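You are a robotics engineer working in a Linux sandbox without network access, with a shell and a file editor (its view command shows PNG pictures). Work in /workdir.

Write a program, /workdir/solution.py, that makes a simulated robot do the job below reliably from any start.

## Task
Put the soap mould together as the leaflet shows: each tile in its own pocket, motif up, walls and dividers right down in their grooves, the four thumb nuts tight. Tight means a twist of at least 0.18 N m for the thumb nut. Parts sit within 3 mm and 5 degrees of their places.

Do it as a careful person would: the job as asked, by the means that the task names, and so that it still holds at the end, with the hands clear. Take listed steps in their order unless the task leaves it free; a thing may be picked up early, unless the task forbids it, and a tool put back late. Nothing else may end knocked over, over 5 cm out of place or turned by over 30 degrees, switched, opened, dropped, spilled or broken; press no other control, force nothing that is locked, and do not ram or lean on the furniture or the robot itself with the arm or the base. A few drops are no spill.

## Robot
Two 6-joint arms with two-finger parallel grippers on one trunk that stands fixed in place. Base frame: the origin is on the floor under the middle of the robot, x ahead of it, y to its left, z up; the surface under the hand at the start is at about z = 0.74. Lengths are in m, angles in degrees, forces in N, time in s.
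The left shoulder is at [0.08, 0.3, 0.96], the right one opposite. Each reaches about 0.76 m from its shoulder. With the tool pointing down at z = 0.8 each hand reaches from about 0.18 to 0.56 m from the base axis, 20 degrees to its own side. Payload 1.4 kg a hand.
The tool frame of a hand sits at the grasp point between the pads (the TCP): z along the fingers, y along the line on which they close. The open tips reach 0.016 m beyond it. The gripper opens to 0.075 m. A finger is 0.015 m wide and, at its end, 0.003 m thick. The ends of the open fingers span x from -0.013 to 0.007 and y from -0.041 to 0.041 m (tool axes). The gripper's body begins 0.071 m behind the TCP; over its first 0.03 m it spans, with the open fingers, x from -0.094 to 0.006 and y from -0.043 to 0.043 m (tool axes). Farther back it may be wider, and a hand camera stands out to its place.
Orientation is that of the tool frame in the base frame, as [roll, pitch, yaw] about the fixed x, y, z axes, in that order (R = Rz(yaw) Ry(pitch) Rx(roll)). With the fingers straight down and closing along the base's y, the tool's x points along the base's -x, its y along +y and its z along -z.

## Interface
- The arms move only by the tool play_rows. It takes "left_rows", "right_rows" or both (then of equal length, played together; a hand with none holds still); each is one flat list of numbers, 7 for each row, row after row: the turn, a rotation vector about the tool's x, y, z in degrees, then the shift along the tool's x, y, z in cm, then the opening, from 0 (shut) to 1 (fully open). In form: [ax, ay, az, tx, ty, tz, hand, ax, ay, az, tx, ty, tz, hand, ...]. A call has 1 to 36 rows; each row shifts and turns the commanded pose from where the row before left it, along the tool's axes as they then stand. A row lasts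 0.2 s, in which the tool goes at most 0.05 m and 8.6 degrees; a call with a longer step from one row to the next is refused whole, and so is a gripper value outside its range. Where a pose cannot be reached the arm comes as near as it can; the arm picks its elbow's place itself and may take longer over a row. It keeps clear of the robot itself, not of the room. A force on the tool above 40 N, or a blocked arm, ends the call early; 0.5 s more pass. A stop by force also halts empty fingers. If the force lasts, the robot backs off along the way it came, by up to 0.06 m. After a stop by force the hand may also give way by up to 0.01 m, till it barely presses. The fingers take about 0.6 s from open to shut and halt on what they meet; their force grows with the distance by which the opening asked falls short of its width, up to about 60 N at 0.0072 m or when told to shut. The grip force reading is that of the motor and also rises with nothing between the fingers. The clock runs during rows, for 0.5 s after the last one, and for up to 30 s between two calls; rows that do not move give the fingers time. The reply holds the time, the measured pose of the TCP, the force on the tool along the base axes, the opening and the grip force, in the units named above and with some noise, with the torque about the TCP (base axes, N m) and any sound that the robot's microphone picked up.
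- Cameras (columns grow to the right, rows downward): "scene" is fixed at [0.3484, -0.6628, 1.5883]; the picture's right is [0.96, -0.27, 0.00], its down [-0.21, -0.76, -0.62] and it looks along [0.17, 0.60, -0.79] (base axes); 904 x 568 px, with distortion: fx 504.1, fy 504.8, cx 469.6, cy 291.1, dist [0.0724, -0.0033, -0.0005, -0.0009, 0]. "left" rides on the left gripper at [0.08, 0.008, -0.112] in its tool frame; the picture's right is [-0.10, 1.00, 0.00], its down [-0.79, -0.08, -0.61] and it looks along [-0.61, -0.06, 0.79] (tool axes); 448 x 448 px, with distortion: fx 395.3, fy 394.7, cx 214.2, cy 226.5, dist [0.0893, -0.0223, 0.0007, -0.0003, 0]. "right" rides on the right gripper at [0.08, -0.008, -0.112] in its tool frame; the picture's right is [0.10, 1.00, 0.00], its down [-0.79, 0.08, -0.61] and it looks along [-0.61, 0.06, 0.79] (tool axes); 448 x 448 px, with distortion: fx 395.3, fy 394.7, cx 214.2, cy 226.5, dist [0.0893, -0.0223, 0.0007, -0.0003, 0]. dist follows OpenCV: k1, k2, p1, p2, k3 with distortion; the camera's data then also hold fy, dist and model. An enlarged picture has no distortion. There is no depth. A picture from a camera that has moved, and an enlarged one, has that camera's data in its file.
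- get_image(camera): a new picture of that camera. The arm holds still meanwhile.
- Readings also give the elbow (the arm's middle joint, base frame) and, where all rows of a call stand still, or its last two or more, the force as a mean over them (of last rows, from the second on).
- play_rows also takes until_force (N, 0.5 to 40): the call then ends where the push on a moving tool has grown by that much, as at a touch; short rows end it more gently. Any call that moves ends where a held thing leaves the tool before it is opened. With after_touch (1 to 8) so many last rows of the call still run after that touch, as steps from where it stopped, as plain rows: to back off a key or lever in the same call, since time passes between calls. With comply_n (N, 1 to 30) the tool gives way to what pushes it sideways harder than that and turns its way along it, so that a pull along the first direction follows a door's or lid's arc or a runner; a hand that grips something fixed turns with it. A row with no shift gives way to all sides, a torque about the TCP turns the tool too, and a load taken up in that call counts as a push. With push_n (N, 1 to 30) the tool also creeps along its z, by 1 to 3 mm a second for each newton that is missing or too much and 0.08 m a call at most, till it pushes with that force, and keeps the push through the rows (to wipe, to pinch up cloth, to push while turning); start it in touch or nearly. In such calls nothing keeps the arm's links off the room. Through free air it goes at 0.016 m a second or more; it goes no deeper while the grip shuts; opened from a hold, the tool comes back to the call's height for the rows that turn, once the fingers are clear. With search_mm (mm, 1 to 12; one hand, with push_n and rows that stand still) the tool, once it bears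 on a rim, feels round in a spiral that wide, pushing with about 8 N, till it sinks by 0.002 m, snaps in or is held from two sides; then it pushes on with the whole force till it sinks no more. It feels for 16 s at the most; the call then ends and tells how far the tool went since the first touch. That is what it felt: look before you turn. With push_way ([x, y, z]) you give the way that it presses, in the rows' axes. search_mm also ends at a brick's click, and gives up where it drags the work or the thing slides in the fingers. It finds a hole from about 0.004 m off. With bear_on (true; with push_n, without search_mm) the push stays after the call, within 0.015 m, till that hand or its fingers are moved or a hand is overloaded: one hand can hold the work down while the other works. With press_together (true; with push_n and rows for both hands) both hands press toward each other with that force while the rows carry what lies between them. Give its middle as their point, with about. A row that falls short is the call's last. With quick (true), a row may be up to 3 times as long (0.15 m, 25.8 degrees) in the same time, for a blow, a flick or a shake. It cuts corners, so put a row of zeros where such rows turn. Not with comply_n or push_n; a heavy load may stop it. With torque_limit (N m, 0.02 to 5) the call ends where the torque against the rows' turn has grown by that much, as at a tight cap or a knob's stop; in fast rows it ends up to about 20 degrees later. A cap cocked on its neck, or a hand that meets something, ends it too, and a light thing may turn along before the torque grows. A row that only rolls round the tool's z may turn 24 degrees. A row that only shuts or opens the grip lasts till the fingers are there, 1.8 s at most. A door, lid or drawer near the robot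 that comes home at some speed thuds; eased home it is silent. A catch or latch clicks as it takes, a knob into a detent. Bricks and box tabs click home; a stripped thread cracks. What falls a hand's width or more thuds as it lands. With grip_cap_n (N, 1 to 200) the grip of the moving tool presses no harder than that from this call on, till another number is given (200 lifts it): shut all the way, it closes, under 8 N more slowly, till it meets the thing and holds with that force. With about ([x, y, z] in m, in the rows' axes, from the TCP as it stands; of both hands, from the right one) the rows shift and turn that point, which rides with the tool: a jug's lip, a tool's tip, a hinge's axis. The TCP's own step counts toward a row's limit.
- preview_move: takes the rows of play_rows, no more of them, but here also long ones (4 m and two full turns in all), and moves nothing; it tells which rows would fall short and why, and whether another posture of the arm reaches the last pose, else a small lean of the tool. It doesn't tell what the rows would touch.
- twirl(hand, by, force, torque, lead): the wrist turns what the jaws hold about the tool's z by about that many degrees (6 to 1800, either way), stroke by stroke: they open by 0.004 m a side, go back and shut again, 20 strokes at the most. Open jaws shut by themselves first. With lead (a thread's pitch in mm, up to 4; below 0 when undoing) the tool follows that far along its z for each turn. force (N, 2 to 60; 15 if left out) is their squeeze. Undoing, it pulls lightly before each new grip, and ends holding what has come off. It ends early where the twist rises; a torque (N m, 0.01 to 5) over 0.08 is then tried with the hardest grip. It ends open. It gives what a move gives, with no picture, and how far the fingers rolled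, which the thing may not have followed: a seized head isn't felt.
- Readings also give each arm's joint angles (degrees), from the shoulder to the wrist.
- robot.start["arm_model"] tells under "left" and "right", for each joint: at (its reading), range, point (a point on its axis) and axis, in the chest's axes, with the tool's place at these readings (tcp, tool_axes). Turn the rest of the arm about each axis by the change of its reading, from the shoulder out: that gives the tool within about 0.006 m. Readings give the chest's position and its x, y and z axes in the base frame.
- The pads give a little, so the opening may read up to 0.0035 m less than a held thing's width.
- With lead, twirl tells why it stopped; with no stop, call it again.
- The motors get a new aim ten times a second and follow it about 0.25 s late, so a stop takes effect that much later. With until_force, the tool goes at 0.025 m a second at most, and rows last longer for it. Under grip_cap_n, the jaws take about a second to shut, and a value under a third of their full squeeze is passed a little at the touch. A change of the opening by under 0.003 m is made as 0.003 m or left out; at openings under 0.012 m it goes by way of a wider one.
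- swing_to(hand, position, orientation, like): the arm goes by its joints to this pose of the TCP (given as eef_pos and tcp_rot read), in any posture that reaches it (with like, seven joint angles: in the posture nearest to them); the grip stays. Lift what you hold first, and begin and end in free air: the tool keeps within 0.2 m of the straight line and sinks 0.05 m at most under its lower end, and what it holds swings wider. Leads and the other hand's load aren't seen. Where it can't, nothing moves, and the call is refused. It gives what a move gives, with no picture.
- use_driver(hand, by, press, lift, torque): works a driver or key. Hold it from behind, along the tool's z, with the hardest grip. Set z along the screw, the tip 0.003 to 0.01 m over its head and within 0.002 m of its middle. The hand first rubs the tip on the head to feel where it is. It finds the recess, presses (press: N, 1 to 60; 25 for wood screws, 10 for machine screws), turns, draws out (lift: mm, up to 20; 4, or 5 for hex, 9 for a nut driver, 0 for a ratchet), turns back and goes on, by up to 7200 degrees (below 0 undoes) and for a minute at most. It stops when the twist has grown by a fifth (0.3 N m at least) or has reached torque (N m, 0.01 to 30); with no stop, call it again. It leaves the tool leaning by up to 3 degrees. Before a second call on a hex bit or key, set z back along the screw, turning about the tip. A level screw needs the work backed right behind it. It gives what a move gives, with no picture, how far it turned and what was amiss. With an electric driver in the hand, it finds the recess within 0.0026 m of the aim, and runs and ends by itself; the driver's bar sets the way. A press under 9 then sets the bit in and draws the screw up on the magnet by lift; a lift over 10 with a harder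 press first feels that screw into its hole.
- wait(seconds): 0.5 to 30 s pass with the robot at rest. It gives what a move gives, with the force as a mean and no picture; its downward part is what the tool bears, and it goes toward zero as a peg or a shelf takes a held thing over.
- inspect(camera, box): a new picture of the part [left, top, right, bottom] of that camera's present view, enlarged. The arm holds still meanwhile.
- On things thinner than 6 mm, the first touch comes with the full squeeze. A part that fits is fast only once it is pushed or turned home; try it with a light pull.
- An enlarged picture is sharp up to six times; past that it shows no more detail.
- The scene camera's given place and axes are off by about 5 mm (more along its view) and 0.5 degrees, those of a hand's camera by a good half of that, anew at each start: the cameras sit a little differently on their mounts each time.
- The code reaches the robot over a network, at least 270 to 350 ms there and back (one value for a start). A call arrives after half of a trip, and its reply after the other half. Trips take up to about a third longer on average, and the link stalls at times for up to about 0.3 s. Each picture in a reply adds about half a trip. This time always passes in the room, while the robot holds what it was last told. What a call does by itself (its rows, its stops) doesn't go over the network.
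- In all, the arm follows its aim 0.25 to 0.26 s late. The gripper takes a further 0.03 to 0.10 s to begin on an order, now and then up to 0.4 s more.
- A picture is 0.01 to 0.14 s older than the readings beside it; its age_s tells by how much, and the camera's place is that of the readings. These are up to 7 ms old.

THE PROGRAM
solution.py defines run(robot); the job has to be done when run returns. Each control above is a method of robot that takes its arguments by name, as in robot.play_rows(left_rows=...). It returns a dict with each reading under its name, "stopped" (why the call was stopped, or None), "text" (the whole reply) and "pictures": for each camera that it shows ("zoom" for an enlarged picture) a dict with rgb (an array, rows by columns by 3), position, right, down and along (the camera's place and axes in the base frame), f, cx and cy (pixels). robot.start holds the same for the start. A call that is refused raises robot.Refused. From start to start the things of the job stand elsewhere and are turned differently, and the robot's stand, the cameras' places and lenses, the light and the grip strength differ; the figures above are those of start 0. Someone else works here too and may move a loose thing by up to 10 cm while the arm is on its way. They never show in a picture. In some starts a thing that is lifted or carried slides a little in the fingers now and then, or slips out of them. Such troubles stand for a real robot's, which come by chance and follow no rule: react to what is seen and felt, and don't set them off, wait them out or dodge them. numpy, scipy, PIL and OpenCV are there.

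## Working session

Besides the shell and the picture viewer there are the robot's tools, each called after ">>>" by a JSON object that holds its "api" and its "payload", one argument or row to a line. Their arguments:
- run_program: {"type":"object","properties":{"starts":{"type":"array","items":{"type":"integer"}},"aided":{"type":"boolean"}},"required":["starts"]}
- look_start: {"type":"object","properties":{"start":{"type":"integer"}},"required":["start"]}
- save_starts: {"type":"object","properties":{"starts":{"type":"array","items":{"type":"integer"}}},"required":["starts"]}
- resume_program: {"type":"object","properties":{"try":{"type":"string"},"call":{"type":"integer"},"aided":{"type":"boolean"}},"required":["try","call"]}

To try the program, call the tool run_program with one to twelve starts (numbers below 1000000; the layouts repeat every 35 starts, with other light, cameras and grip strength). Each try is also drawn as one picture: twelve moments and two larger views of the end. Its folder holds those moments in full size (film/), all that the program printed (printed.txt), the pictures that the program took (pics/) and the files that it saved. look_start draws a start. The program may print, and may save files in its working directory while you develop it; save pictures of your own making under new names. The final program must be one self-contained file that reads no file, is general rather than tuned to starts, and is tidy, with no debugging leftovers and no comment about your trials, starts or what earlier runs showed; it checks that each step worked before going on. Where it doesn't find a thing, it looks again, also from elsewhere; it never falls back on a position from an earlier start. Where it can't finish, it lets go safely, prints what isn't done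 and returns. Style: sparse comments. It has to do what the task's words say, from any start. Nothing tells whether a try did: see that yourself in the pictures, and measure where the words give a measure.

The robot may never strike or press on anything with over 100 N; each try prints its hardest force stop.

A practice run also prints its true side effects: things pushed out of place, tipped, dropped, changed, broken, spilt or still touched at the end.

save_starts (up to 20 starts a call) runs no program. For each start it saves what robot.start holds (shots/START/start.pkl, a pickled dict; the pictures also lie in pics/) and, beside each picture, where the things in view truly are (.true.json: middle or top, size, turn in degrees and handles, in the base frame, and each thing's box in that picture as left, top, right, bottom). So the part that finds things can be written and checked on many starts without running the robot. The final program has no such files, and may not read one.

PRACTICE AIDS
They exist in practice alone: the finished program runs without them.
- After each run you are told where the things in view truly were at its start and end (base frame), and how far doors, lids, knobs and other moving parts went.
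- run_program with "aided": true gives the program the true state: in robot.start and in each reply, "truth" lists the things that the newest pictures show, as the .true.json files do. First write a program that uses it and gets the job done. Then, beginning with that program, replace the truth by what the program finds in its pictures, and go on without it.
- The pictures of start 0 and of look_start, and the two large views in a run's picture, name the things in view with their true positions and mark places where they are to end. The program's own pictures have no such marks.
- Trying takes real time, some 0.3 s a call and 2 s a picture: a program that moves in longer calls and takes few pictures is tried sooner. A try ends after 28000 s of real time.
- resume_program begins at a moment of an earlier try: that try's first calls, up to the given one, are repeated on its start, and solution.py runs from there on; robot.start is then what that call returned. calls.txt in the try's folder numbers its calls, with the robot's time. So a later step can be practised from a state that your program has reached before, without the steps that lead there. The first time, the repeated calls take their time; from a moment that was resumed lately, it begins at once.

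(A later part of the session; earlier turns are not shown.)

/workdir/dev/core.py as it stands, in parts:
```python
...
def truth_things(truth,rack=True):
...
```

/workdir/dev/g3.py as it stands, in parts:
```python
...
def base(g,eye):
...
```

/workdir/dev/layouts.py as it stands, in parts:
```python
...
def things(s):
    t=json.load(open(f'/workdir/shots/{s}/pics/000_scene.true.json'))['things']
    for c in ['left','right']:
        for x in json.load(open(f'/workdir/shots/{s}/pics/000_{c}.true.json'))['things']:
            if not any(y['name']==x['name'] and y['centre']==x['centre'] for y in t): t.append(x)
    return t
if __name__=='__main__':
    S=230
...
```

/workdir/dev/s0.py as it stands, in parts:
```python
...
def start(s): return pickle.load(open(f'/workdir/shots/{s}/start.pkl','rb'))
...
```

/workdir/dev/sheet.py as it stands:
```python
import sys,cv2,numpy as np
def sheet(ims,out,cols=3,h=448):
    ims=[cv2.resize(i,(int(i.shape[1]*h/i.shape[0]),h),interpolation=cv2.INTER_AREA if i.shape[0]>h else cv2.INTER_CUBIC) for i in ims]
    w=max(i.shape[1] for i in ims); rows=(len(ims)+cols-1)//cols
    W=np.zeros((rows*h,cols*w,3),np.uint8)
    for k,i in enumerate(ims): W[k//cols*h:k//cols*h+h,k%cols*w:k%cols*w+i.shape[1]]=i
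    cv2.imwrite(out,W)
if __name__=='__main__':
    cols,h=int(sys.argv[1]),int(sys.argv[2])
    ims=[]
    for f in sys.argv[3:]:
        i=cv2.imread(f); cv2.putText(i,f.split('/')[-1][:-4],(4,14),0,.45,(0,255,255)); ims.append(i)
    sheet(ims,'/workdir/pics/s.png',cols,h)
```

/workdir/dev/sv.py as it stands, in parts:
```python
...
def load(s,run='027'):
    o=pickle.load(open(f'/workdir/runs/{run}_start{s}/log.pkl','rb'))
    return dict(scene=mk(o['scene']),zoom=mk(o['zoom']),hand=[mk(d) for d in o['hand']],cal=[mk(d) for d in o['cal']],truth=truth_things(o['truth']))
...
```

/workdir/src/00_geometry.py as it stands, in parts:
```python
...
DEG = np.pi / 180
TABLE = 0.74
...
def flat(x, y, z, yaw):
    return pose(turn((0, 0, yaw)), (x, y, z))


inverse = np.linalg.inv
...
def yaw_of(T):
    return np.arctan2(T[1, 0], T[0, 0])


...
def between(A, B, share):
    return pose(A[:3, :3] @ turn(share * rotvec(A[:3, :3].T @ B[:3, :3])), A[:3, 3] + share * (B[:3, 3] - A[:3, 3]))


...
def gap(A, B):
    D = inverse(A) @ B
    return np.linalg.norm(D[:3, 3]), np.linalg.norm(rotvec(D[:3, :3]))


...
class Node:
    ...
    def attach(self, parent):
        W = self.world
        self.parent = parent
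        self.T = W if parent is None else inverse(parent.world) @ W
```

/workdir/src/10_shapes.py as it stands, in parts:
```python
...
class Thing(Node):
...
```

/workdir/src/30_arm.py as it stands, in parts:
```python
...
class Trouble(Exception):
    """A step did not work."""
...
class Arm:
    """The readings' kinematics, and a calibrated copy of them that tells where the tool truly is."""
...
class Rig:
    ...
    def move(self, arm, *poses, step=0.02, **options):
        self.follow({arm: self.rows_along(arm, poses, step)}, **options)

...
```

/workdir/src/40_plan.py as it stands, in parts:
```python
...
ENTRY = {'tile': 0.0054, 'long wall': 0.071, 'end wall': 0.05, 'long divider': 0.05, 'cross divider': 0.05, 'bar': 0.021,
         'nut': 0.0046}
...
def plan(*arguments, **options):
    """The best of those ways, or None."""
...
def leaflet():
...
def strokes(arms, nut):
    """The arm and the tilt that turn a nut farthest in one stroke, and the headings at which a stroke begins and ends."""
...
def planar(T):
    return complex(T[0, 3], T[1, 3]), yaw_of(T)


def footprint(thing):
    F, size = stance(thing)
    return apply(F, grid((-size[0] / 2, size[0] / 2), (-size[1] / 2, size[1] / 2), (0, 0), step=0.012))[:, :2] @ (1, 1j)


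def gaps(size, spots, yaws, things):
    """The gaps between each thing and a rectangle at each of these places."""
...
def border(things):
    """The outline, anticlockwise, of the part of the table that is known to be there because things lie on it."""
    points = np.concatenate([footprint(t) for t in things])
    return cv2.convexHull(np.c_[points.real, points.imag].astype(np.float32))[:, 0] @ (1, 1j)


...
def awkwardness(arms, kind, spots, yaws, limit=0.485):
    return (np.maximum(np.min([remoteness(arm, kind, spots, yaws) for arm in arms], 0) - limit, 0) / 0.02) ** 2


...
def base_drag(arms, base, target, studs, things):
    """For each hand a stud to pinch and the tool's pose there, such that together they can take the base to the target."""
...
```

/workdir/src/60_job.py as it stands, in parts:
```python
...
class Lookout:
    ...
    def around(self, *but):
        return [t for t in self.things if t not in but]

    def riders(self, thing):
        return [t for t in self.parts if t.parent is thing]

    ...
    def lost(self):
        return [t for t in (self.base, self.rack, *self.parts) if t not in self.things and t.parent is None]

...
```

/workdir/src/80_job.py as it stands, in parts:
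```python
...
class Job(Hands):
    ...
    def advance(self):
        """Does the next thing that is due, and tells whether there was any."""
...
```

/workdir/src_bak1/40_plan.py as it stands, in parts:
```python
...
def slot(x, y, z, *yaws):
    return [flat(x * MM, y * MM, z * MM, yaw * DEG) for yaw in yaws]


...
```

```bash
        facing = abs(ways @ goal[:3, 1]) if part.kind != 'nut' else np.hypot(*ways.T[:2])
        worth = facing - 2 * np.linalg.norm(cameras[:, :3, 3] - points.mean(0), axis=1) - 0.05 * abs(postures - arm.q).max(1)
        worth[arm.truly(postures)[:, 0, 3] > 0.62] = -np.inf
        things, cloud, best = self.obstacles(arm), hand_points(WIDEST), (-np.inf, None)
        hand = self.rig.other(arm).body()
        things += [Thing(t.kind, raised(t.world, rise)) for t in hand for rise in (-entry - 0.012, 0.03)]
        for i in np.argsort(-worth)[:200]:
            if worth[i] <= best[0]:
                break
            X = apply(inverse(cameras[i]), points)
            uv = X[:, :2] / X[:, 2:]
            seen = (abs(uv[:, 0]) < 0.5) & (uv[:, 1] > -0.54) & (uv[:, 1] < 0.1) & in_sight(cameras[i, :3, 3], points, hand)
            value = worth[i] + 2 * (seen.mean() - 1)
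            if value > best[0] and clearance(arm.truly(postures[i]), cloud, things, 0.03) >= 0.025:
                best = value, postures[i]
        if best[1] is not None:
            self.swing(arm, best[1], WIDEST)
        return best[1] is not None

    def watch(self, arms, part, doubt, mould=True):
        """Fits a part in the hand or just let go, and the mould under it, to new pictures from these hands."""
        views = [self.rig.look(arm) for arm in arms]
        mould = [self.base] + [t for t in self.riders(self.base) if t is not part] if mould else []
        held, size = part.parent is arms[0].tool, part.shape.size
        tilts = np.minimum(0.004 / np.maximum(size[1::-1], 0.02) / DEG, 5) * (1 if size[2] < size[1] else (0.05, 1.5))
        for k in (doubt, 3):
            priors = {t: on_table(0.35 * doubt, 0.1 * doubt) for t in mould if t.kind != 'tile'}
            priors.update({arm.tool: spread(1.5 * doubt, 0.3 * doubt) for arm in arms if mould or arm is not arms[0]})
            priors.update({self.base: on_table(3 * k, 1.2 * k)} if mould else {})
            priors[part] = pinched(part, k) if held else spread((1, 1, 3), (*tilts, 0.5))
            fit = Fit(views, [part] + mould, priors, self.things, spacing=4)
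            if mould:
                fit.search([self.base] + [arm.tool for arm in arms], mould, 4000)
            fit.search([part] + [arm.tool for arm in arms[1:] if not mould], [part], 3000).refine()
            share = [fit.support(t) for t in (part, self.base)]
            if all(support > 0.5 or points < 15 for support, points in share):
                for arm in arms:
                    arm.keep_fix()
                return
            fit.undo()
        missing = part if share[1][0] > 0.5 or share[1][1] < 15 else self.base
        if missing is self.base or not held:
            self.lose(missing)
        raise Trouble(f'the {missing.name} is not where it should be')


def pinched(part, k):
    """A prior for a part that may have slid and turned between the pads."""
    return np.kron(np.eye(2), part.T[:3, :3].T) * spread((3 * k, 0.3, 2 * k), (0.2, 3 * k, 0.2))

EOF
cat > src/70_hands.py <<'EOF'
# ---------------------------------------------------------------- what the hands do

def stirred(part, start, end, size):
    """Poses from start to end, and then round and round the end."""
    middle, lever = (end @ part.T)[:3, 3], max(part.shape.size[0] / 2, 0.03)
    poses = line(start, end, 0.002)
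    for i, k in enumerate(np.arange(14) * np.pi / 3 + RNG.uniform(0, 6) if size else ()):
        r = size * min((i + 2) / 8, 1)
        poses.append(shift(r * np.cos(k), r * np.sin(k)) @ about(middle, UP * 0.6 * r / lever * np.sin(0.6 * k)) @ end)
    return poses + [end]


class Hands(Lookout):
    def press(self, arm, poses, force):
        """Lets the tool creep straight down, till it pushes with that force, while it goes through these poses."""
        path = self.rig.reachable(arm, poses + [raised(poses[-1], -0.01)])
        way = arm.read[:3, :3].T @ unit(path.pop()[:3, 3] - path[-1][:3, 3])
        return self.rig.play({arm: path}, push_n=force, push_way=way.tolist())

    def rise(self, arm, height=HOVER):
        """Lifts the tool straight up, as far as the arm can."""
        poses = line(arm.tool.T, raised(arm.tool.T, height), 0.015)
        poses = poses[:np.r_[arm.ease(arm.solve(poses)) > -6 * DEG, False].argmin()]
        if poses:
            self.rig.follow({arm: self.rig.reachable(arm, poses)})

    def approach(self, arm, thing, target, opening):
        """Brings the tool over a pose that is tied to a thing, and corrects it by what the hand's camera shows."""
        self.use(arm)
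        self.swing(arm, lookout(arm, raised(target(), HOVER)), opening)
        for reach in (5, 2, 2):
            self.sight(arm, thing, reach)
            hover = lookout(arm, raised(target(), HOVER))
            if gap(arm.tool.T, hover)[0] < 0.003:
                break
            self.rig.move(arm, hover)
        return target()

    def close(self, way):
        arm, part = way.arm, way.part
        self.rig.grip({arm: 0}, grip_cap_n=200)
        if not max(-0.004, -0.6 * way.width) < arm.opening - way.width < 0.002:
            self.rig.grip({arm: way.opening})
            raise Trouble(f'the fingers missed the {part.name}')
        part.attach(arm.tool)
        middle = apply(part.T, UP * part.shape.size[2] / 2)
        across = part.T[:3, :3] @ way.grasp[:3, 1]
        part.T = shift(y=-middle[1]) @ about(middle, np.cross(across, (0, 1, 0))) @ part.T
        arm.held, arm.width, arm.tries = part, arm.opening, 0

    def release(self, arm, spare=0.004):
        part, arm.held = arm.held, None
        self.rig.grip({arm: arm.width + 0.001 + spare})
        part.attach(None)

    def pick(self, way):
        arm, part, rig = way.arm, way.part, self.rig
        T = self.approach(arm, part, way.pick, way.opening)
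        F, size = stance(part)
        rig.settle(arm, raised(T, F[2, 3] + size[2] + 0.003 - apply(T, TIPS)[:, 2].min()), 0.001, tries=2)
        rig.move(arm, T, step=0.012)
        rig.settle(arm, T, 0.0012, tries=2)
        if gap(arm.tool.T, T)[0] > 0.004:
            raise Trouble(f'the hand does not get down to the {part.name}')
        in_mould = gaps(size, np.array([planar(F)[0]]), planar(F)[1], [self.base]) == 0
        self.close(way)
        self.rise(arm, max(HOVER, in_mould * (ENTRY[part.kind] + 0.01)))

    def put_down(self, arm, goal):
        part = arm.held
        self.swing(arm, raised(goal @ inverse(part.T), 0.02))
        self.watch([arm], part, 1, mould=False)
        T = goal @ inverse(part.T)
        self.rig.move(arm, raised(T, 0.006), raised(T, -0.001), step=0.005)
        self.rig.settle(arm, T, 0.002, tries=1)
        self.release(arm, 0.008)
        part.T = flat(*part.T[:2, 3], 0, 0) @ shift(*-goal[:2, 3]) @ goal
        self.rise(arm)
        self.sight(arm, part)

    def hand_over(self, give, take, meeting):
        giver, taker, part, rig = give.arm, take.arm, give.part, self.rig
        self.pick(give)
        self.swing(giver, meeting @ give.grasp)
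        self.swing(taker, part.world @ take.grasp @ shift(z=-0.05), take.opening)
        for doubt, back in ((1, 0.025), (0.5, 0)):
            self.watch([giver, taker], part, doubt, mould=False)
            rig.settle(taker, part.world @ take.grasp @ shift(z=-back), 0.0012, tries=2)
        self.close(take)
        giver.held = None
        rig.grip({giver: give.opening})
        rig.move(giver, giver.tool.T @ shift(z=-0.05))
        self.park(giver)

    def misfit(self, part, where):
        """How far each corner of the part's underside is from its place."""
        points = corners(part.shape.hull[0])[::2] * (part.kind != 'nut')
        return apply(inverse(self.base.world @ where) @ part.world, points) - points

    def place(self, arm, slot, where):
        rig, part, entry = self.rig, arm.held, ENTRY[slot.kind]
        tool_at = lambda height: raised(self.base.world @ where @ inverse(part.T), height)
        self.use(arm)
        self.swing(arm, tool_at(entry + 0.012))
        arms = [arm]
        if (part.kind != 'tile' or arm.tries > 1) and self.observe(rig.other(arm), self.base.world @ where, part):
            arms.append(rig.other(arm))
        self.watch(arms, part, 1)
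        for _ in range(3):
            rig.settle(arm, tool_at(entry + 0.0025), 0.0005, 0.07, 3)
            self.watch(arms, part, 0.35)
            if abs(self.misfit(part, where)[:, :2]).max() < 0.0007:
                break
        for attempt in range(8):
            rig.play({arm: rig.reachable(arm, stirred(part, arm.tool.T, tool_at(entry - 0.004), min(0.001 * attempt, 0.002)))})
            self.watch(arms, part, 0.6)
            if self.misfit(part, where)[:, 2].max() < entry - 0.002:
                break
        else:
            raise Trouble(f'the {part.name} does not go in')
        for attempt in range(6):
            if attempt == 0:
                rig.play({arm: rig.rows_along(arm, [tool_at(-0.002)], 0.005)}, until_force=18)
            else:
                T = tool_at(self.misfit(part, where)[:, 2].mean())
                self.press(arm, stirred(part, T, T, min(0.001 * attempt, 0.002)), 8)
            self.watch(arms, part, 0.6)
            if self.misfit(part, where)[:, 2].max() < 0.002:
                break
        else:
            raise Trouble(f'the {part.name} does not go home')
        self.release(arm, 0.003)
        part.T = self.base.world @ where
        self.rise(arm)
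        part.attach(self.base)
        self.watch(arms, part, 0.6)
        if abs(self.misfit(part, where)).max() > 0.003:
            part.attach(None)
            raise Trouble(f'the {part.name} does not sit right')
        slot.part, part.T = part, where.copy()

    def follow_nut(self, arm, nut):
        """Fits the mould and the nut's height on its stud to a new picture."""
        mould, before = [self.base] + self.riders(self.base), nut.T
        priors = {nut: spread((0, 0, 1), 0), self.base: on_table(3, 1.2), arm.tool: spread(0.7, 0.15)}
        fit = Fit([self.rig.look(arm)], mould, priors, self.things, spacing=3)
        if fit.search([self.base, arm.tool], mould).search([nut], [nut], 100).refine().support()[0] < 0.5:
            fit.undo()
            self.lose(self.base)
            raise Trouble('the mould is not where it was')
        arm.keep_fix()
        nut.T = between(before, nut.T, 0.5)
        nut.T[2, 3] = max(nut.T[2, 3], NUT_SEAT)

    def tighten(self, slot):
        """Spins a nut down with a light grip, then turns it with the full grip till it resists."""
        rig, nut = self.rig, slot.part
        arm, tilt, first, last = strokes(rig.arms, nut)
        turning = lambda a, b, step: rig.reachable(arm, [raised(nut_pose(nut, yaw, tilt), min(yaw - a, 0) * MM / 2 / np.pi)
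                                                         for yaw in np.linspace(a, b, int(abs(a - b) / step) + 2)[1:]])
        self.use(arm)
        self.swing(arm, raised(nut_pose(nut, first, tilt), HOVER), 0.042)
        self.follow_nut(arm, nut)
        rig.move(arm, raised(nut_pose(nut, first, tilt), 0.015), nut_pose(nut, first, tilt), step=0.012)
        for _ in range(int(11 * 2 * np.pi / (first - last)) + 2):
            rig.settle(arm, nut_pose(nut, first, tilt), 0.0018, 0, tries=1)
            arm.asked, yaw = 0, last
            if nut.T[2, 3] > NUT_SEAT + 0.0006:
                rig.follow({arm: [arm.read] + turning(first, last, 13 * DEG)}, quick=True, grip_cap_n=12)
            else:
                rig.grip({arm: 0}, grip_cap_n=200)
                ends = np.linspace(first, last, int((first - last) / (40 * DEG)) + 2)
                for start, yaw in zip(ends, ends[1:]):
                    stopped = rig.play({arm: turning(start, yaw, 5 * DEG)}, torque_limit=0.45)
                    slot.tight = bool(stopped) and 'torque' in stopped or rig.reply[arm.name + '_moment'][2] > 0.36
                    if slot.tight or stopped:
                        break
            if arm.opening < 0.018:
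                slot.part, slot.tight = None, False
                self.lose(nut)
                raise Trouble('the nut is not on its stud')
            if slot.tight:
                rig.grip({arm: 0.042})
                return self.rise(arm)
            nut.T = raised(nut.T, (yaw - first) * MM / 2 / np.pi)
            arm.asked = 0.042
            rig.follow({arm: [arm.read] + turning(yaw, first, 22 * DEG)}, quick=True)
            self.follow_nut(arm, nut)
        raise Trouble('a nut does not get tight')

    def slide(self, arm, thing, touch, move):
        """Draws a thing along the table under the shut fingertips, or the rack by a divider."""
        rig = self.rig
        T = self.approach(arm, thing, lambda: thing.world @ touch, 0)
        rig.move(arm, raised(T, HOVER), raised(T, 0.002), step=0.012)
        if self.riders(thing):
            slack = shift(*0.012 * unit(move[:3, 3]))
            rig.move(arm, slack @ move @ T, step=0.008)
            rig.move(arm, move @ T, step=0.008)
        else:
            self.press(arm, [T] * 5 + line(T, move @ T, 0.008), 5)
        thing.T = move @ thing.T
        self.rise(arm)
        self.sight(arm, thing, 12)

    def drag_base(self, target):
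        """Pinches a stud with each hand and takes the base to the target, or part of the way."""
        rig, base = self.rig, self.base
        height = max([0.062] + [t.T[2, 3] + t.shape.size[2] + 0.002 for t in self.riders(base) if t.kind != 'nut'])
        studs = [np.r_[slot.poses[0][:2, 3], height] for slot in self.steps[-1] if not slot.part]
        for share in (1, 0.6, 0.3):
            goal = between(base.world, target, share)
            grips = base_drag(rig.arms, base, goal, studs, self.around(base, *self.riders(base)))
            if grips:
                break
        else:
            raise Trouble('the hands cannot take hold of the base')
        planned = base.world
        at = lambda arm, B: shift(*apply(B, grips[arm][0]) - apply(planned, grips[arm][0])) @ grips[arm][1]
        for arm in rig.arms:
            self.swing(arm, raised(at(arm, base.world), 0.045), 0.026)
            self.sight(arm, base)
        for rise in (0.033, 0):
            rig.follow({arm: rig.rows_along(arm, [raised(at(arm, base.world), rise)], 0.012) for arm in rig.arms})
        rig.grip({arm: 0 for arm in rig.arms}, grip_cap_n=15)
        if not all(0.002 < arm.opening < 0.009 for arm in rig.arms):
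            raise Trouble('the fingers missed a stud')
        way = line(base.world, goal, 0.009, 3 * DEG)
        base.T = goal
        rig.follow({arm: rig.reachable(arm, [at(arm, B) for B in way]) for arm in rig.arms})
        rig.grip({arm: 0.026 for arm in rig.arms})
        rig.follow({arm: rig.rows_along(arm, [raised(at(arm, goal), 0.045)], 0.015) for arm in rig.arms})
        self.sight(rig.right, base)

EOF
cat > src/80_job.py <<'EOF'
# ---------------------------------------------------------------- the job

EASY, AWKWARD = 5, 14


class Job(Hands):
    def goals(self, slot):
        return [self.base.world @ where for where in slot.poses]

    def nearest_first(self, thing):
        return sorted(self.rig.arms, key=lambda arm: np.linalg.norm(thing.world[:3, 3] - arm.foot))

    def anywhere(self, arms, part):
        return lambda spots, yaws: awkwardness(arms, part.kind, spots, yaws, 0.46)

    def relocate(self, part, cost_of, ghosts=(), suits=lambda goal: True):
        """Moves a part to a free place on the table, if there is a way."""
        goals = free_places(part, self.things + list(ghosts), self.outline, cost_of)
        for batch in (goals[:4], goals[4:12], goals[12:]):
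            batch = list(filter(suits, batch))
            for arm in self.nearest_first(part) if batch else ():
                way = plan(arm, part, self.things, batch, 0.012)
                if way and way.cost < 2 * AWKWARD:
                    self.pick(way)
                    self.put_down(arm, way.goal)
                    return True
        return False

    def draw_near(self, part):
        """Slides a part, or the rack that it stands in, to where a hand can take it, if there is a way."""
        thing = part.chain()[-1]
        riders = self.riders(thing)
        for arm in self.nearest_first(thing):
            cost_of = lambda moves: sum(awkwardness([arm], t.kind, planar(t.world)[0] + moves, yaw_of(t.world), 0.47) for t in riders or [part])
            way = slide_plan(arm, thing, riders, self.things, self.outline, cost_of)
            if way:
                self.slide(arm, thing, *way)
                return True
        return False

    def return_rack(self):
        for _ in range(4):
            if self.rack_home is None or self.rack not in self.things or gap(self.rack.T, self.rack_home)[0] < 0.025:
                return
            off = planar(self.rack.T)[0] - planar(self.rack_home)[0]
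            arm = self.nearest_first(self.rack)[0]
            way = slide_plan(arm, self.rack, [], self.things, self.outline, lambda moves: (abs(off + moves) / 0.005) ** 2)
            if way:
                self.slide(arm, self.rack, *way)

    def arrange(self):
        """Takes the base to where the arms reach all that is left to do."""
        for _ in range(4):
            needs = []
            for slot in [s for s in self.slots if not s.done]:
                sides = {self.nearest_first(t)[0] for t in self.loose() if t.name == slot.name}
                needs.append((self.rig.arms if slot.kind == 'nut' else sides or self.rig.arms, slot))
            target, blockers = base_target(self.base, needs, self.around(self.base, *self.riders(self.base)), self.outline)
            if max(np.array(gap(target, self.base.world)) / (0.005, 2 * DEG)) < 1:
                return
            ghosts = [Thing('base', between(self.base.world, target, share)) for share in (0.33, 0.67, 1)]
            if all(self.relocate(part, self.anywhere(self.nearest_first(part)[:1], part), ghosts) for part in blockers):
                self.drag_base(target)

    def deliver(self, arm, slots):
        """Puts the part in this hand into one of the slots, or else down on the table."""
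        part = arm.held
        arm.tries += 1
        options = [(slot, where) for slot in slots if slot.name == part.name and arm.tries <= 3 for where in slot.poses]
        for goals in ([self.base.world @ where for _, where in options], None):
            goals = free_places(part, self.things, self.outline, self.anywhere([arm], part)) if goals is None else goals
            poses = np.array(goals).reshape(-1, 4, 4) @ inverse(part.T)
            cost = strain(arm, poses, ENTRY[part.kind] + 0.008, 4 * DEG) + 0.05 * np.arange(len(poses))
            cost += [max(0.002 - clearance(T, hand_points(arm.width + 0.004), self.around(part), table=False), 0) / 0.0005 for T in poses]
            if len(cost) and cost.min() < np.inf:
                return self.place(arm, *options[cost.argmin()]) if options else self.put_down(arm, goals[cost.argmin()])
            options = []
        raise Trouble(f'there is no place for the {part.name}')

    def bring(self, part, slot):
        """Makes a part ready for a slot that it cannot be taken straight to; tells whether there was a way."""
        entry, goals = ENTRY[slot.kind], self.goals(slot)
        ways = [way for way in (plan(arm, part, self.things) for arm in self.rig.arms) if way]
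        if min([way.cost for way in ways], default=np.inf) > EASY and self.draw_near(part):
            return True
        if upright(part) and 'divider' not in part.kind:
            for arm in self.rig.arms if ways else ():
                suits = lambda goal: (way := plan(arm, part, self.things, goals, entry, at=goal)) and way.cost < AWKWARD - 3
                if plan(arm, part, self.things, goals, entry, offered=True) and self.relocate(part, self.anywhere([arm], part), suits=suits):
                    return True
            return False
        for to_table in (False, True):
            for giver in [way.arm for way in ways]:
                taker = self.rig.other(giver)
                if to_table:
                    standing = Thing(part.kind, shift(0.4, 0, TABLE))
                    goals = free_places(standing, self.around(part), self.outline, self.anywhere([taker], part))[:6]
                way = goals and handover(giver, taker, part, self.things, goals, entry)
                if way:
                    self.hand_over(*way)
                    return True
        return False

    def fill(self, slots):
        """Takes up a part for one of these slots, or does what is needed before that."""
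        pairs = [(slot, part) for slot in slots for part in self.loose() if part.name == slot.name]
        strays = [t for t in self.loose() if t.parent is None and not grounded(t)]
        if strays:
            top = max(strays, key=lambda t: stance(t)[0][2, 3])
            if all(part is not top for _, part in pairs) and self.relocate(top, self.anywhere(self.nearest_first(top)[:1], top)):
                return
            pairs = [(slot, part) for slot, part in pairs if part is top] or pairs
        if not pairs:
            self.search()
            if any(t.name == slot.name for t in self.loose() for slot in slots):
                return
            raise Trouble(f'the {slots[0].name} is nowhere to be seen')
        best = None
        for rank in (0, 1):
            for slot, part in pairs:
                if upright(part) and not (best and best.cost < EASY):
                    way = plan(self.nearest_first(part)[rank], part, self.things, self.goals(slot), ENTRY[slot.kind])
                    best = way if way and (not best or way.cost < best.cost) else best
        if not best or best.cost > AWKWARD:
            pairs.sort(key=lambda pair: np.linalg.norm(pair[1].world[:3, 3] - self.nearest_first(pair[1])[0].foot))
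            if any(self.bring(part, slot) for slot, part in pairs):
                return
            if not best:
                raise Trouble(f'no hand can bring the {pairs[0][1].name} to its place')
        self.pick(best)

    def advance(self):
        """Does the next thing that is due, and tells whether there was any."""
        due = next((left for step in self.steps if (left := [slot for slot in step if not slot.done])), None)
        holding = [arm for arm in self.rig.arms if arm.held]
        if not due:
            return False
        if self.base not in self.things:
            self.search()
            if self.base not in self.things:
                raise Trouble('the base is nowhere to be seen')
        elif holding:
            self.deliver(holding[0], [slot for slot in due if not slot.part])
        elif self.arranged is None or gap(self.arranged, self.base.world)[0] > 0.03:
            self.arrange()
            self.arranged = self.base.world
        elif any(slot.part for slot in due):
            self.tighten(next(slot for slot in due if slot.part))
        else:
            if not self.riders(self.rack):
                self.return_rack()
            self.fill(due)
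        return True

    def recover(self):
        """Gets the hands clear after a trouble, and looks at what has changed."""
        for arm in self.rig.arms:
            part = arm.held
            if part and (arm.opening < 0.6 * arm.width or part.parent is not arm.tool):
                arm.held = None
                if part.parent is arm.tool:
                    self.lose(part)
            if not arm.held and arm.asked == 0 and arm.opening > 0.002:
                self.rig.grip({arm: arm.opening + 0.008})
            if arm.tool.T[2, 3] < TABLE + 0.15:
                if self.alarm is None and not arm.held:
                    self.alarm = arm.tool.T[:3, 3]
                self.rise(arm, HOVER + (ENTRY[part.kind] if arm.held else 0))
        if self.outline is None:
            self.prepare()
        elif self.alarm is not None:
            self.search()

    def finish(self):
        for arm in self.rig.arms:
            if arm.held:
                self.deliver(arm, [])
        for arm in self.rig.arms:
            self.park(arm)


def run(robot):
    job, troubled = Job(robot), True
    troubles = 0
    for _ in range(160):
        try:
            if troubled:
                job.recover()
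                troubled = False
            if not job.advance():
                break
        except (Trouble, robot.Refused) as trouble:
            print('Trouble:', trouble)
            troubled, troubles = True, troubles + 1
            if troubles > 20:
                break
    try:
        job.recover() if troubled else None
        job.finish()
    except (Trouble, robot.Refused) as trouble:
        print('Trouble:', trouble)
    left = [slot.name + ' is not ' + ('tight' if slot.part else 'in its place') for slot in job.slots if not slot.done]
    print('Not done: ' + '; '.join(left) if left else 'The mould is put together.')
EOF
python - <<'EOF'
import re
def sub(f,a,b,n=1):
    s=open(f).read(); assert s.count(a)>=1,(f,a); open(f,'w').write(s.replace(a,b) if n==0 else s.replace(a,b,n))
sub('src/60_job.py',"self.things, self.alarm, self.outline, self.rack_home = [], None, None, None","self.things = []\n        self.alarm = self.outline = self.rack_home = self.arranged = None")
sub('src/40_plan.py',"        self.part, self.tight = None, False\n","        self.part, self.tight = None, False\n\n    @property\n    def done(self):\n        return self.part is not None and (self.tight or self.kind != 'nut')\n")
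sub('src/40_plan.py',"def strain(arm, poses, rise):","def strain(arm, poses, rise, slack=0.0):")
sub('src/40_plan.py',"np.where(ease > 0, (np.maximum(20","np.where(ease > -slack, (np.maximum(20")
sub('src/30_arm.py',"""        self.sightings, self.flaws, self.doubt = [], np.zeros(48), np.eye(48)
        self.links = self.flawed_links(self.flaws)
        self.fix = np.eye(4)
        self.q = self.read = self.aim = self.opening = self.held = None
        self.asked = WIDEST
""","""        self.q = self.read = self.aim = self.opening = self.held = self.width = None
        self.asked, self.tries = WIDEST, 0
        self.forget()

    def forget(self):
        self.sightings, self.flaws, self.doubt, self.fix = [], np.zeros(48), np.eye(48), np.eye(4)
        self.links = self.flawed_links(self.flaws)
""")
sub('src/30_arm.py',"""            if stopped:
                return stopped
            if first""","""            for arm in self.arms:
                if arm.held and arm.opening < 0.6 * arm.width:
                    raise Trouble(f'the {arm.held.name} slipped out of the fingers')
            if stopped:
                return stopped
            if first""")
s=open('src/20_vision.py').read()
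a=s.index("    def sharpness"); b=s.index("    def inside"); open('src/20_vision.py','w').write(s[:a]+s[b:])
s=open('src/50_find.py').read()
s=s.replace("def orient(views, thing, prior, others, axis):","def orient(views, thing, prior, others, axis, riders=()):").replace("        value = examine(views, thing, prior, others)\n        stripe","        value = examine(views, thing, prior, others, riders)\n        stripe")
s=s.replace('''def find_rack(''','''def find_base(views, base, riders, known):
    """Moves the base to its likeliest place, and tells how well the views bear that out."""
    options = []
    for T in candidates(views, 'base', [Rest('base')], 6):
        base.T = T
        options.append((examine(views, base, on_table(3, 2), known, riders, False), base.T))
    value, base.T = max(options, key=lambda option: option[0], default=(0, base.T))
    return orient(views, base, on_table(1.5, 1), known, 2, riders) if value > 0.4 else 0


def find_rack(''')
a=s.index("def detect(")
s=s[:a]+'''def detect(views, wanted, known, fallen=False):
    """Moves the wanted things to where the views show them, and gives those that they do show."""
    found, before = [], {t: t.T for t in wanted}
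    for name in dict.fromkeys(t.name for t in wanted):
        group = [t for t in wanted if t.name == name]
        kind, options = group[0].kind, []
        rests = [Rest(kind)]
        if fallen and kind != 'rack':
            rests += [Rest(kind, angles, height) for angles in ((0, 0, 0), (90, 0, 0)) for height in (0, 0.01, 0.02)][1:]
        for T in candidates(views, name, rests, len(group) * (8 if fallen else 3) + 3):
            trial = Thing(kind, T, name)
            if not any(overlap(trial, t) for t in known + found):
                value = examine(views, trial, sliding(trial, 3 + fallen, 2 + fallen), known + found, closely=False)
                if shade(best_views(views, trial), surface(trial), name, known + found) > 0.25:
                    options.append((value, trial))
        for value, trial in sorted(options, key=lambda option: -option[0]):
            if value > 0.5 and group and not any(overlap(trial, t) for t in known + found):
                found.append(min(group, key=lambda t: gap(t.T, trial.T)[0]))
                group.remove(found[-1])
                found[-1].T = trial.T
    for thing in list(found):
        others, prior = [t for t in known + found if t is not thing], sliding(thing, 1.5, 1)
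        axis = 2 if 'wall' in thing.kind else 0 if fallen and ('divider' in thing.kind or thing.kind == 'nut') else None
        if (examine(views, thing, prior, others) if axis is None else orient(views, thing, prior, others, axis)) < 0.68:
            found.remove(thing)
            thing.T = before[thing]
        elif 'wall' in thing.kind and not upright(thing) and thing.T[:3, 0] @ before[thing][:3, 0] < 0:
            thing.T = flipped(thing, 1)
    return found

'''
open('src/50_find.py','w').write(s)
EOF
python dev/build.py && python -c "import solution" && wc -l solution.py
```

```text
2234 solution.py
```

```bash
cd /workdir
cat > dev/mock.py <<'EOF'
from core import *
from layouts import things as tt
class R:
    class Refused(Exception): pass
    def __init__(s,n): s.start=pickle.load(open(f'/workdir/shots/{n}/start.pkl','rb'))
def xy(T): return '(%.2f,%.2f,%.0f)'%(T[0,3],T[1,3],yaw_of(T)/DEG)
class Mock(Job):
    def setup(s,n):
        T=truth_things(tt(n)); s.log=[]
        for t in [s.base,s.rack]+s.parts:
            u=[u for u in T if u.name==t.name]
            if u and t.kind!='nut':
                T.remove(u[0]); t.T=u[0].T if t.parent is None else inverse(s.rack.T)@u[0].T; s.things.append(t)
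        rng=np.random.default_rng(n); x0=min(footprint(t).real.min() for t in s.things)
        for t in s.lost():
            for k in range(999):
                c=complex(rng.uniform(max(x0,.23),x0+.1+k*3e-4),rng.uniform(-.1-k*1e-3,.15) if t.kind=='nut' else rng.uniform(-.5,-.1))
                if gaps(t.shape.size,np.array([c]),0,s.things).min()>.018: break
            t.T=flat(c.real,c.imag,TABLE,0); s.things.append(t)
        s.outline,s.rack_home=border(s.things),s.rack.T
    def pick(s,w):
        w.arm.tool.T=w.pick(); w.part.attach(w.arm.tool); w.part.T=inverse(w.grasp); w.arm.held,w.arm.width,w.arm.tries=w.part,w.width-.001,0; s.c=w.cost
    def put_down(s,arm,goal):
        p=arm.held; arm.held=None; p.parent=None; p.T=goal; s.log.append(f'PUT {p.name}{xy(goal)}:{s.c:.0f}')
    def place(s,arm,slot,where):
        p=arm.held; arm.held=None; p.parent=s.base; p.T=where.copy(); slot.part=p; s.log.append(f'{p.name[0]}{arm.name[0].upper()}{s.c:.0f}')
    def hand_over(s,g,t,W): s.pick(t); s.log.append('HANDOVER '+t.part.name)
    def tighten(s,slot):
        arm,tilt,a,b=strokes(s.rig.arms,slot.part); slot.tight=True; s.log[-1]+='/%.0f'%((a-b)/DEG)
    def slide(s,arm,thing,touch,move):
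        s.log.append(f'SLIDE {thing.name}{(move[:2,3]*100).round().astype(int).tolist()}t%.0f'%(np.arccos(-touch[2,2])/DEG)); thing.T=move@thing.T
    def drag_base(s,target):
        studs=[np.r_[sl.poses[0][:2,3],.062] for sl in s.steps[-1]]
        for share in (1,.6,.3):
            goal=between(s.base.world,target,share)
            if base_drag(s.rig.arms,s.base,goal,studs,s.around(s.base,*s.riders(s.base))): break
        else: raise Trouble('no drag '+xy(s.base.T)+xy(target))
        s.log.append(f'BASE{xy(s.base.T)}>{xy(goal)}'+('' if share==1 else str(share))); s.base.T=goal
    def search(s): pass
if __name__=='__main__':
  for n in list(map(int,sys.argv[1:])) or range(35):
    j=Mock(R(n)); j.setup(n); t0=time.time(); ok='OK'
    try:
        for i in range(90):
            if not j.advance(): break
        else: ok='LOOP'
    except Trouble as e: ok='FAIL '+str(e)
    print(n,ok,'%.0fs'%(time.time()-t0),' '.join(j.log)[:420],'rack %.0f'%(gap(j.rack.T,j.rack_home)[0]*1e3),flush=True)
EOF
cd dev && export OMP_NUM_THREADS=1 && (timeout 550 python mock.py 0 1 2 3 4 5 > /tmp/m1.txt 2>&1 &  timeout 550 python mock.py 6 7 8 9 10 11 > /tmp/m2.txt 2>&1; wait); cat /tmp/m1.txt /tmp/m2.txt
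```

```text
0 OK 5s PUT nut(0.50,-0.26,-21):0 PUT nut(0.50,0.21,2):0 PUT nut(0.44,0.21,-27):0 PUT nut(0.57,0.20,-4):1 BASE(0.47,0.01,-91)>(0.42,0.02,-82) yR2 oR2 pR3 tR3 pR2 bR2 lL1 lL0 eL1 eL0 lL0 cL2 SLIDE rack[-10, 2]t19 cL1 SLIDE rack[10, -2]t5 bR1 SLIDE bar[-11, -21]t27 bR2 nR2/234 nL2/186 nL0/234 nL0/234 rack 4
1 FAIL no hand can bring the cross divider to its place 3s PUT nut(0.51,0.29,-34):0 PUT nut(0.40,0.13,-174):1 PUT nut(0.36,-0.33,-40):0 PUT nut(0.49,-0.32,-105):0 BASE(0.47,-0.07,-98)>(0.40,-0.04,-89) yR2 oR2 pR3 tR3 pR2 bR2 lL2 lL0 eL3 eL0 lL0 cL2 rack 0
2 OK 5s PUT purple(0.33,-0.19,-178):0 PUT nut(0.39,-0.33,69):0 PUT nut(0.34,0.22,-58):0 PUT nut(0.40,-0.18,-20):0 PUT nut(0.46,0.46,32):0 BASE(0.52,0.04,-90)>(0.42,0.02,-84) yR2 oR2 pR3 tR3 pR2 bR2 lL1 lL0 eL1 eL0 lL3 cL13 SLIDE rack[-14, 4]t31 cL1 SLIDE rack[11, -5]t3 SLIDE rack[3, 2]t12 bR1 SLIDE bar[-14, -3]t21 bR3 nR3/234 nL2/192 nR0/234 nL0/234 rack 5
3 FAIL no hand can bring the cross divider to its place 6s PUT long wall(0.49,0.34,145):0 PUT end wall(0.43,0.26,-76):0 PUT nut(0.38,-0.23,-39):0 PUT nut(0.55,0.20,-52):0 PUT nut(0.47,-0.25,-51):0 PUT nut(0.54,0.24,-77):0 BASE(0.63,-0.09,-146)>(0.43,-0.02,-91) yR2 oR2 pR3 tR3 pR2 bR2 lL3 lL0 eL4 eL1 SLIDE rack[-2, 0]t17 lL10 rack 21
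4 OK 5s PUT nut(0.50,0.36,58):0 PUT nut(0.44,0.36,82):0 BASE(0.47,-0.03,54)>(0.41,-0.00,94) yR2 oR2 pR2 tR2 PUT blue(0.35,-0.23,95):0 bR3 PUT purple(0.30,-0.22,128):0 pR3 lL4 lL1 eL0 eL1 lL0 cL1 cL8 bR2 bR3 nL0/234 nL0/234 nL0/234 nR6/225 rack 0
5 OK 4s PUT nut(0.34,-0.22,-0):0 PUT nut(0.44,-0.22,-105):0 PUT nut(0.39,-0.24,-48):0 PUT nut(0.50,0.13,-173):1 BASE(0.53,-0.06,168)>(0.41,-0.04,-180) yR2 oR2 pR2 tR2 pR3 bR3 lL2 lL0 eL2 eL3 lL0 cL7 SLIDE rack[-11, 3]t22 cL1 SLIDE rack[11, -3]t6 bR4 bR5 nR0/222 nR0/234 nR2/156 nL0/234 rack 4
6 FAIL no hand can bring the long wall to its place 4s yR2 oR2 pR2 tR2 pR2 bR2 lL3 SLIDE long wall[-1, 2]t3 rack 0
7 OK 4s yR2 oR2 pR2 tR2 PUT purple(0.29,-0.22,118):0 pR3 PUT blue(0.26,-0.21,84):0 bR3 lL0 lL4 eL0 eL2 lL0 cL1 cL1 bR2 bR2 nR1/234 nL1/234 nR0/228 nL0/174 rack 0
8 FAIL no hand can bring the long wall to its place 5s PUT nut(0.31,-0.23,-55):0 PUT nut(0.37,-0.25,4):0 BASE(0.46,-0.05,86)>(0.42,-0.01,97) yR2 oR2 pR2 tR2 PUT blue(0.26,-0.12,-82):2 bR3 PUT purple(0.28,-0.14,115):0 pR3 lL1 rack 0
9 FAIL no hand can bring the nut to its place 6s PUT nut(0.37,-0.27,-56):0 PUT nut(0.36,-0.20,-99):0 PUT nut(0.46,0.31,115):0 BASE(0.48,-0.01,172)>(0.42,-0.02,-179) yR2 oR2 pR2 tR2 pR3 bR3 lL2 lL0 eL0 PUT end wall(0.38,0.25,-91):0 eL4 lL0 cL1 cL8 bR1 SLIDE bar[-20, 3]t34 bR3 nR0/192 nR0/234 nL0/162 rack 0
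10 OK 7s PUT nut(0.32,-0.25,-77):0 BASE(0.45,-0.02,-97)>(0.42,-0.02,-91) oR2 pR3 tR3 pR2 yR6 PUT blue(0.25,-0.12,-91):3 bR2 lL2 lL2 eL4 eL0 lL0 cL1 cL1 bR1 SLIDE bar[-10, -2]t14 bR2 nR3/225 nR0/225 nL0/234 nL1/234 rack 0
11 OK 4s PUT nut(0.49,0.35,138):0 PUT nut(0.53,0.18,43):0 PUT nut(0.43,-0.33,58):0 PUT nut(0.48,-0.35,-9):0 BASE(0.48,-0.05,-87)>(0.42,-0.01,-88) yR2 oR2 pR3 tR3 pR2 bR2 lL2 lL0 eL1 eL0 lL1 cL2 cL5 SLIDE bar[-14, 7]t23 bR1 SLIDE bar[-11, -19]t36 bR3 nL0/225 nL2/225 nR0/234 nR0/234 rack 0
```

```bash
cd /workdir/dev && cat > p4.py <<'EOF'
from core import *
A=[Arm('left'),Arm('right')]; S=leaflet(); S=[S[0][2],S[0][3],S[0][4],S[0][5]]+sum(S[1:-1],[])+S[-1]
print([s.name for s in S])
for yaw in (90,60,30,0):
  for x,y in ((.42,0),(.44,0),(.46,0),(.48,0),(.5,0),(.44,.05),(.44,-.05),(.44,-.09)):
    B=flat(x,y,TABLE,yaw*DEG); o=[];tot=0
    for s in S:
        arms=A if s.kind=='nut' else A[1:] if s.kind in('tile','bar') else A[:1]
        ws=[plan(a,Thing(s.kind,np.eye(4)),[],[B@w for w in s.poses],ENTRY[s.kind],offered=True) for a in arms]
        c=min([w.cost for w in ws if w],default=99); z,a=planar(B@s.poses[0]); k=awkwardness(arms,s.kind,np.array([z]),np.array([a]))[0]
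        o.append('%2.0f/%-2.0f'%(c,k))
    print(yaw,x,'%5.2f'%y,*o)
EOF
python p4.py
```

```text
['pink', 'teal', 'purple', 'blue', 'long wall', 'long wall', 'end wall', 'end wall', 'long divider', 'cross divider', 'cross divider', 'bar', 'bar', 'nut', 'nut', 'nut', 'nut']
90 0.42  0.00  0/0   0/0   0/0   1/0   0/0   2/1   0/0   1/0   0/0   1/0   1/0   1/0   0/0   0/0   0/0   0/0   0/0 
90 0.44  0.00  0/0   0/0   0/0   1/0   0/0   3/4   0/0   1/0   0/0   1/0   1/0   2/1   0/0   0/0   0/0   0/0   0/0 
90 0.46  0.00  0/0   0/0   0/0   1/1   0/0   4/8   0/0   2/1   0/0   1/0   1/0   2/3   0/0   0/0   0/0   0/0   0/0 
90 0.48  0.00  0/0   0/0   0/0   2/3   0/0   8/14  0/0   2/3   1/0   1/0   1/0   3/5   0/0   0/0   0/0   1/2   1/2 
90 0.5  0.00  0/0   1/0   1/0   2/6   0/0  99/22  0/0   3/6   1/1   1/0   1/0   3/9   0/0   0/0   0/0   1/6   1/6 
90 0.44  0.05  0/0   1/0   0/0   2/6   0/0   2/1   0/0   0/0   0/0   1/0   1/0   4/11  0/0   0/0   0/0   1/1   0/0 
90 0.44 -0.05  0/0   0/0   0/0   0/0   0/0   4/9   0/0   3/7   1/0   1/0   1/0   1/0   0/0   0/0   0/0   0/0   1/1 
90 0.44 -0.09  0/0   0/0   0/0   0/0   0/0   6/15  0/0   7/19  1/0   1/0   2/3   0/0   0/0   0/0   0/0   0/0   1/3 
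60 0.42  0.00  0/0   0/2   0/0   1/4   0/0  99/11  0/0   0/0   0/0   1/0   1/0  99/16  0/0   0/0   0/0   0/0   1/3 
60 0.44  0.00  0/0   0/4   0/0   2/8   0/0  99/17  0/0   0/0   0/0   1/0   1/0  99/22  0/0   0/0   0/0   0/0   1/7 
60 0.46  0.00  0/0   1/7   0/0   3/12  0/0  99/24  0/0   0/0   1/1   1/0   1/0  99/29  0/0   0/0   0/0   0/0   2/13
60 0.48  0.00  0/0   4/11  0/0   7/17  0/0  99/33  0/0   1/0   5/2   1/0   1/0  99/36  0/0   0/0   0/0   0/0   2/21
60 0.5  0.00  0/0  99/16  0/0  99/24  0/0  99/43  1/0   1/0  99/6   1/0   1/0  99/44  0/0   0/0   0/0   0/0   3/30
60 0.44  0.05  0/0  99/15  0/0  99/22  0/0  99/7   0/0   0/0   0/0   1/0   1/0  99/43  0/0   0/0   0/0   0/0   1/3 
60 0.44 -0.05  0/0   0/0   0/0   0/1   0/0  99/32  0/0   1/0   2/3   1/0   1/0   3/8   0/0   0/0   0/0   0/0   2/15
60 0.44 -0.09  0/0   0/0   0/0   0/0   0/0  99/49  1/0   2/0  99/8   1/0   1/0   1/2   0/0   0/0   0/0   0/0   1/8 
30 0.42  0.00  0/0   1/6   0/0   1/3   0/0  99/9   0/0   0/0   0/0   1/0   1/0  99/19  0/0   0/0   0/0   0/0   1/8 
30 0.44  0.00  0/0  99/10  0/0  99/7   0/0  99/14  1/0   0/0   0/0   1/0   1/0  99/26  0/0   0/0   0/0   0/0   2/14
30 0.46  0.00  0/0  99/15  0/0  99/12  0/0  99/19  1/0   0/0   1/0   1/0   1/0  99/35  0/0   0/0   0/0   0/0   2/21
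30 0.48  0.00  0/0  99/21  0/0  99/18  0/0  99/25  1/0   0/0   1/1   1/0   1/0  99/45  0/0   0/0   0/0   0/0   3/30
30 0.5  0.00  0/0  99/29  0/0  99/27  0/0  99/32  2/2   0/0   2/3   1/0   1/0  99/57  0/0   0/0   0/0   0/0  99/41
30 0.44  0.05  0/0  99/23  0/0  99/16  0/0   2/3   0/0   0/0   0/0   1/0   1/0  99/45  0/0   0/0   0/0   0/0   2/12
30 0.44 -0.05  0/0   0/2   0/0   0/2   0/0  99/31  1/0   0/0   1/2   1/0   1/0  99/14  0/0   0/0   0/0   0/0   1/7 
30 0.44 -0.09  0/0   0/0   0/0   0/0   0/0  99/50  1/0   1/0  99/9   1/0   1/0  99/7   0/0   0/0   0/0   0/0   1/3 
0 0.42  0.00  0/0   1/0   0/0   0/0   0/0   1/0   2/2   0/0   0/0   1/0   1/0   2/4   0/0   0/0   0/0   0/0   0/0 
0 0.44  0.00  0/0   1/2   0/0   0/0   0/0   1/0   3/5   0/0   0/0   1/0   1/0   4/8   0/0   0/0   1/1   0/0   1/1 
0 0.46  0.00  0/0   2/6   0/0   0/1   0/0   2/1   4/9   0/0   0/0   1/0   1/0   5/14  0/0   0/0   1/4   0/0   1/4 
0 0.48  0.00  0/0   4/11  0/0   1/4   0/0   2/2   8/16  0/0   0/0   2/1   1/0  99/22  0/0   0/0   1/8   0/0   1/8 
0 0.5  0.00  0/0   5/18  0/0   3/8   0/0   3/5  99/25  0/0   1/0   3/5   1/0  99/32  0/0   0/0   2/15  0/0   2/15
0 0.44  0.05  0/0   3/8   0/0   1/1   0/0   0/0   2/2   0/0   0/0   1/0   1/0   5/15  0/0   0/0   0/0   0/0   1/5 
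0 0.44 -0.05  0/0   0/0   0/0   0/0   0/0   3/6   4/10  0/0   1/0   1/0   1/0   2/4   0/0   0/0   1/5   0/0   0/0 
0 0.44 -0.09  0/0   0/0   0/0   0/0   0/0   7/17  6/17  0/0   1/0   2/3   1/0   2/2   0/0   0/0   1/8   0/0   0/0 
```

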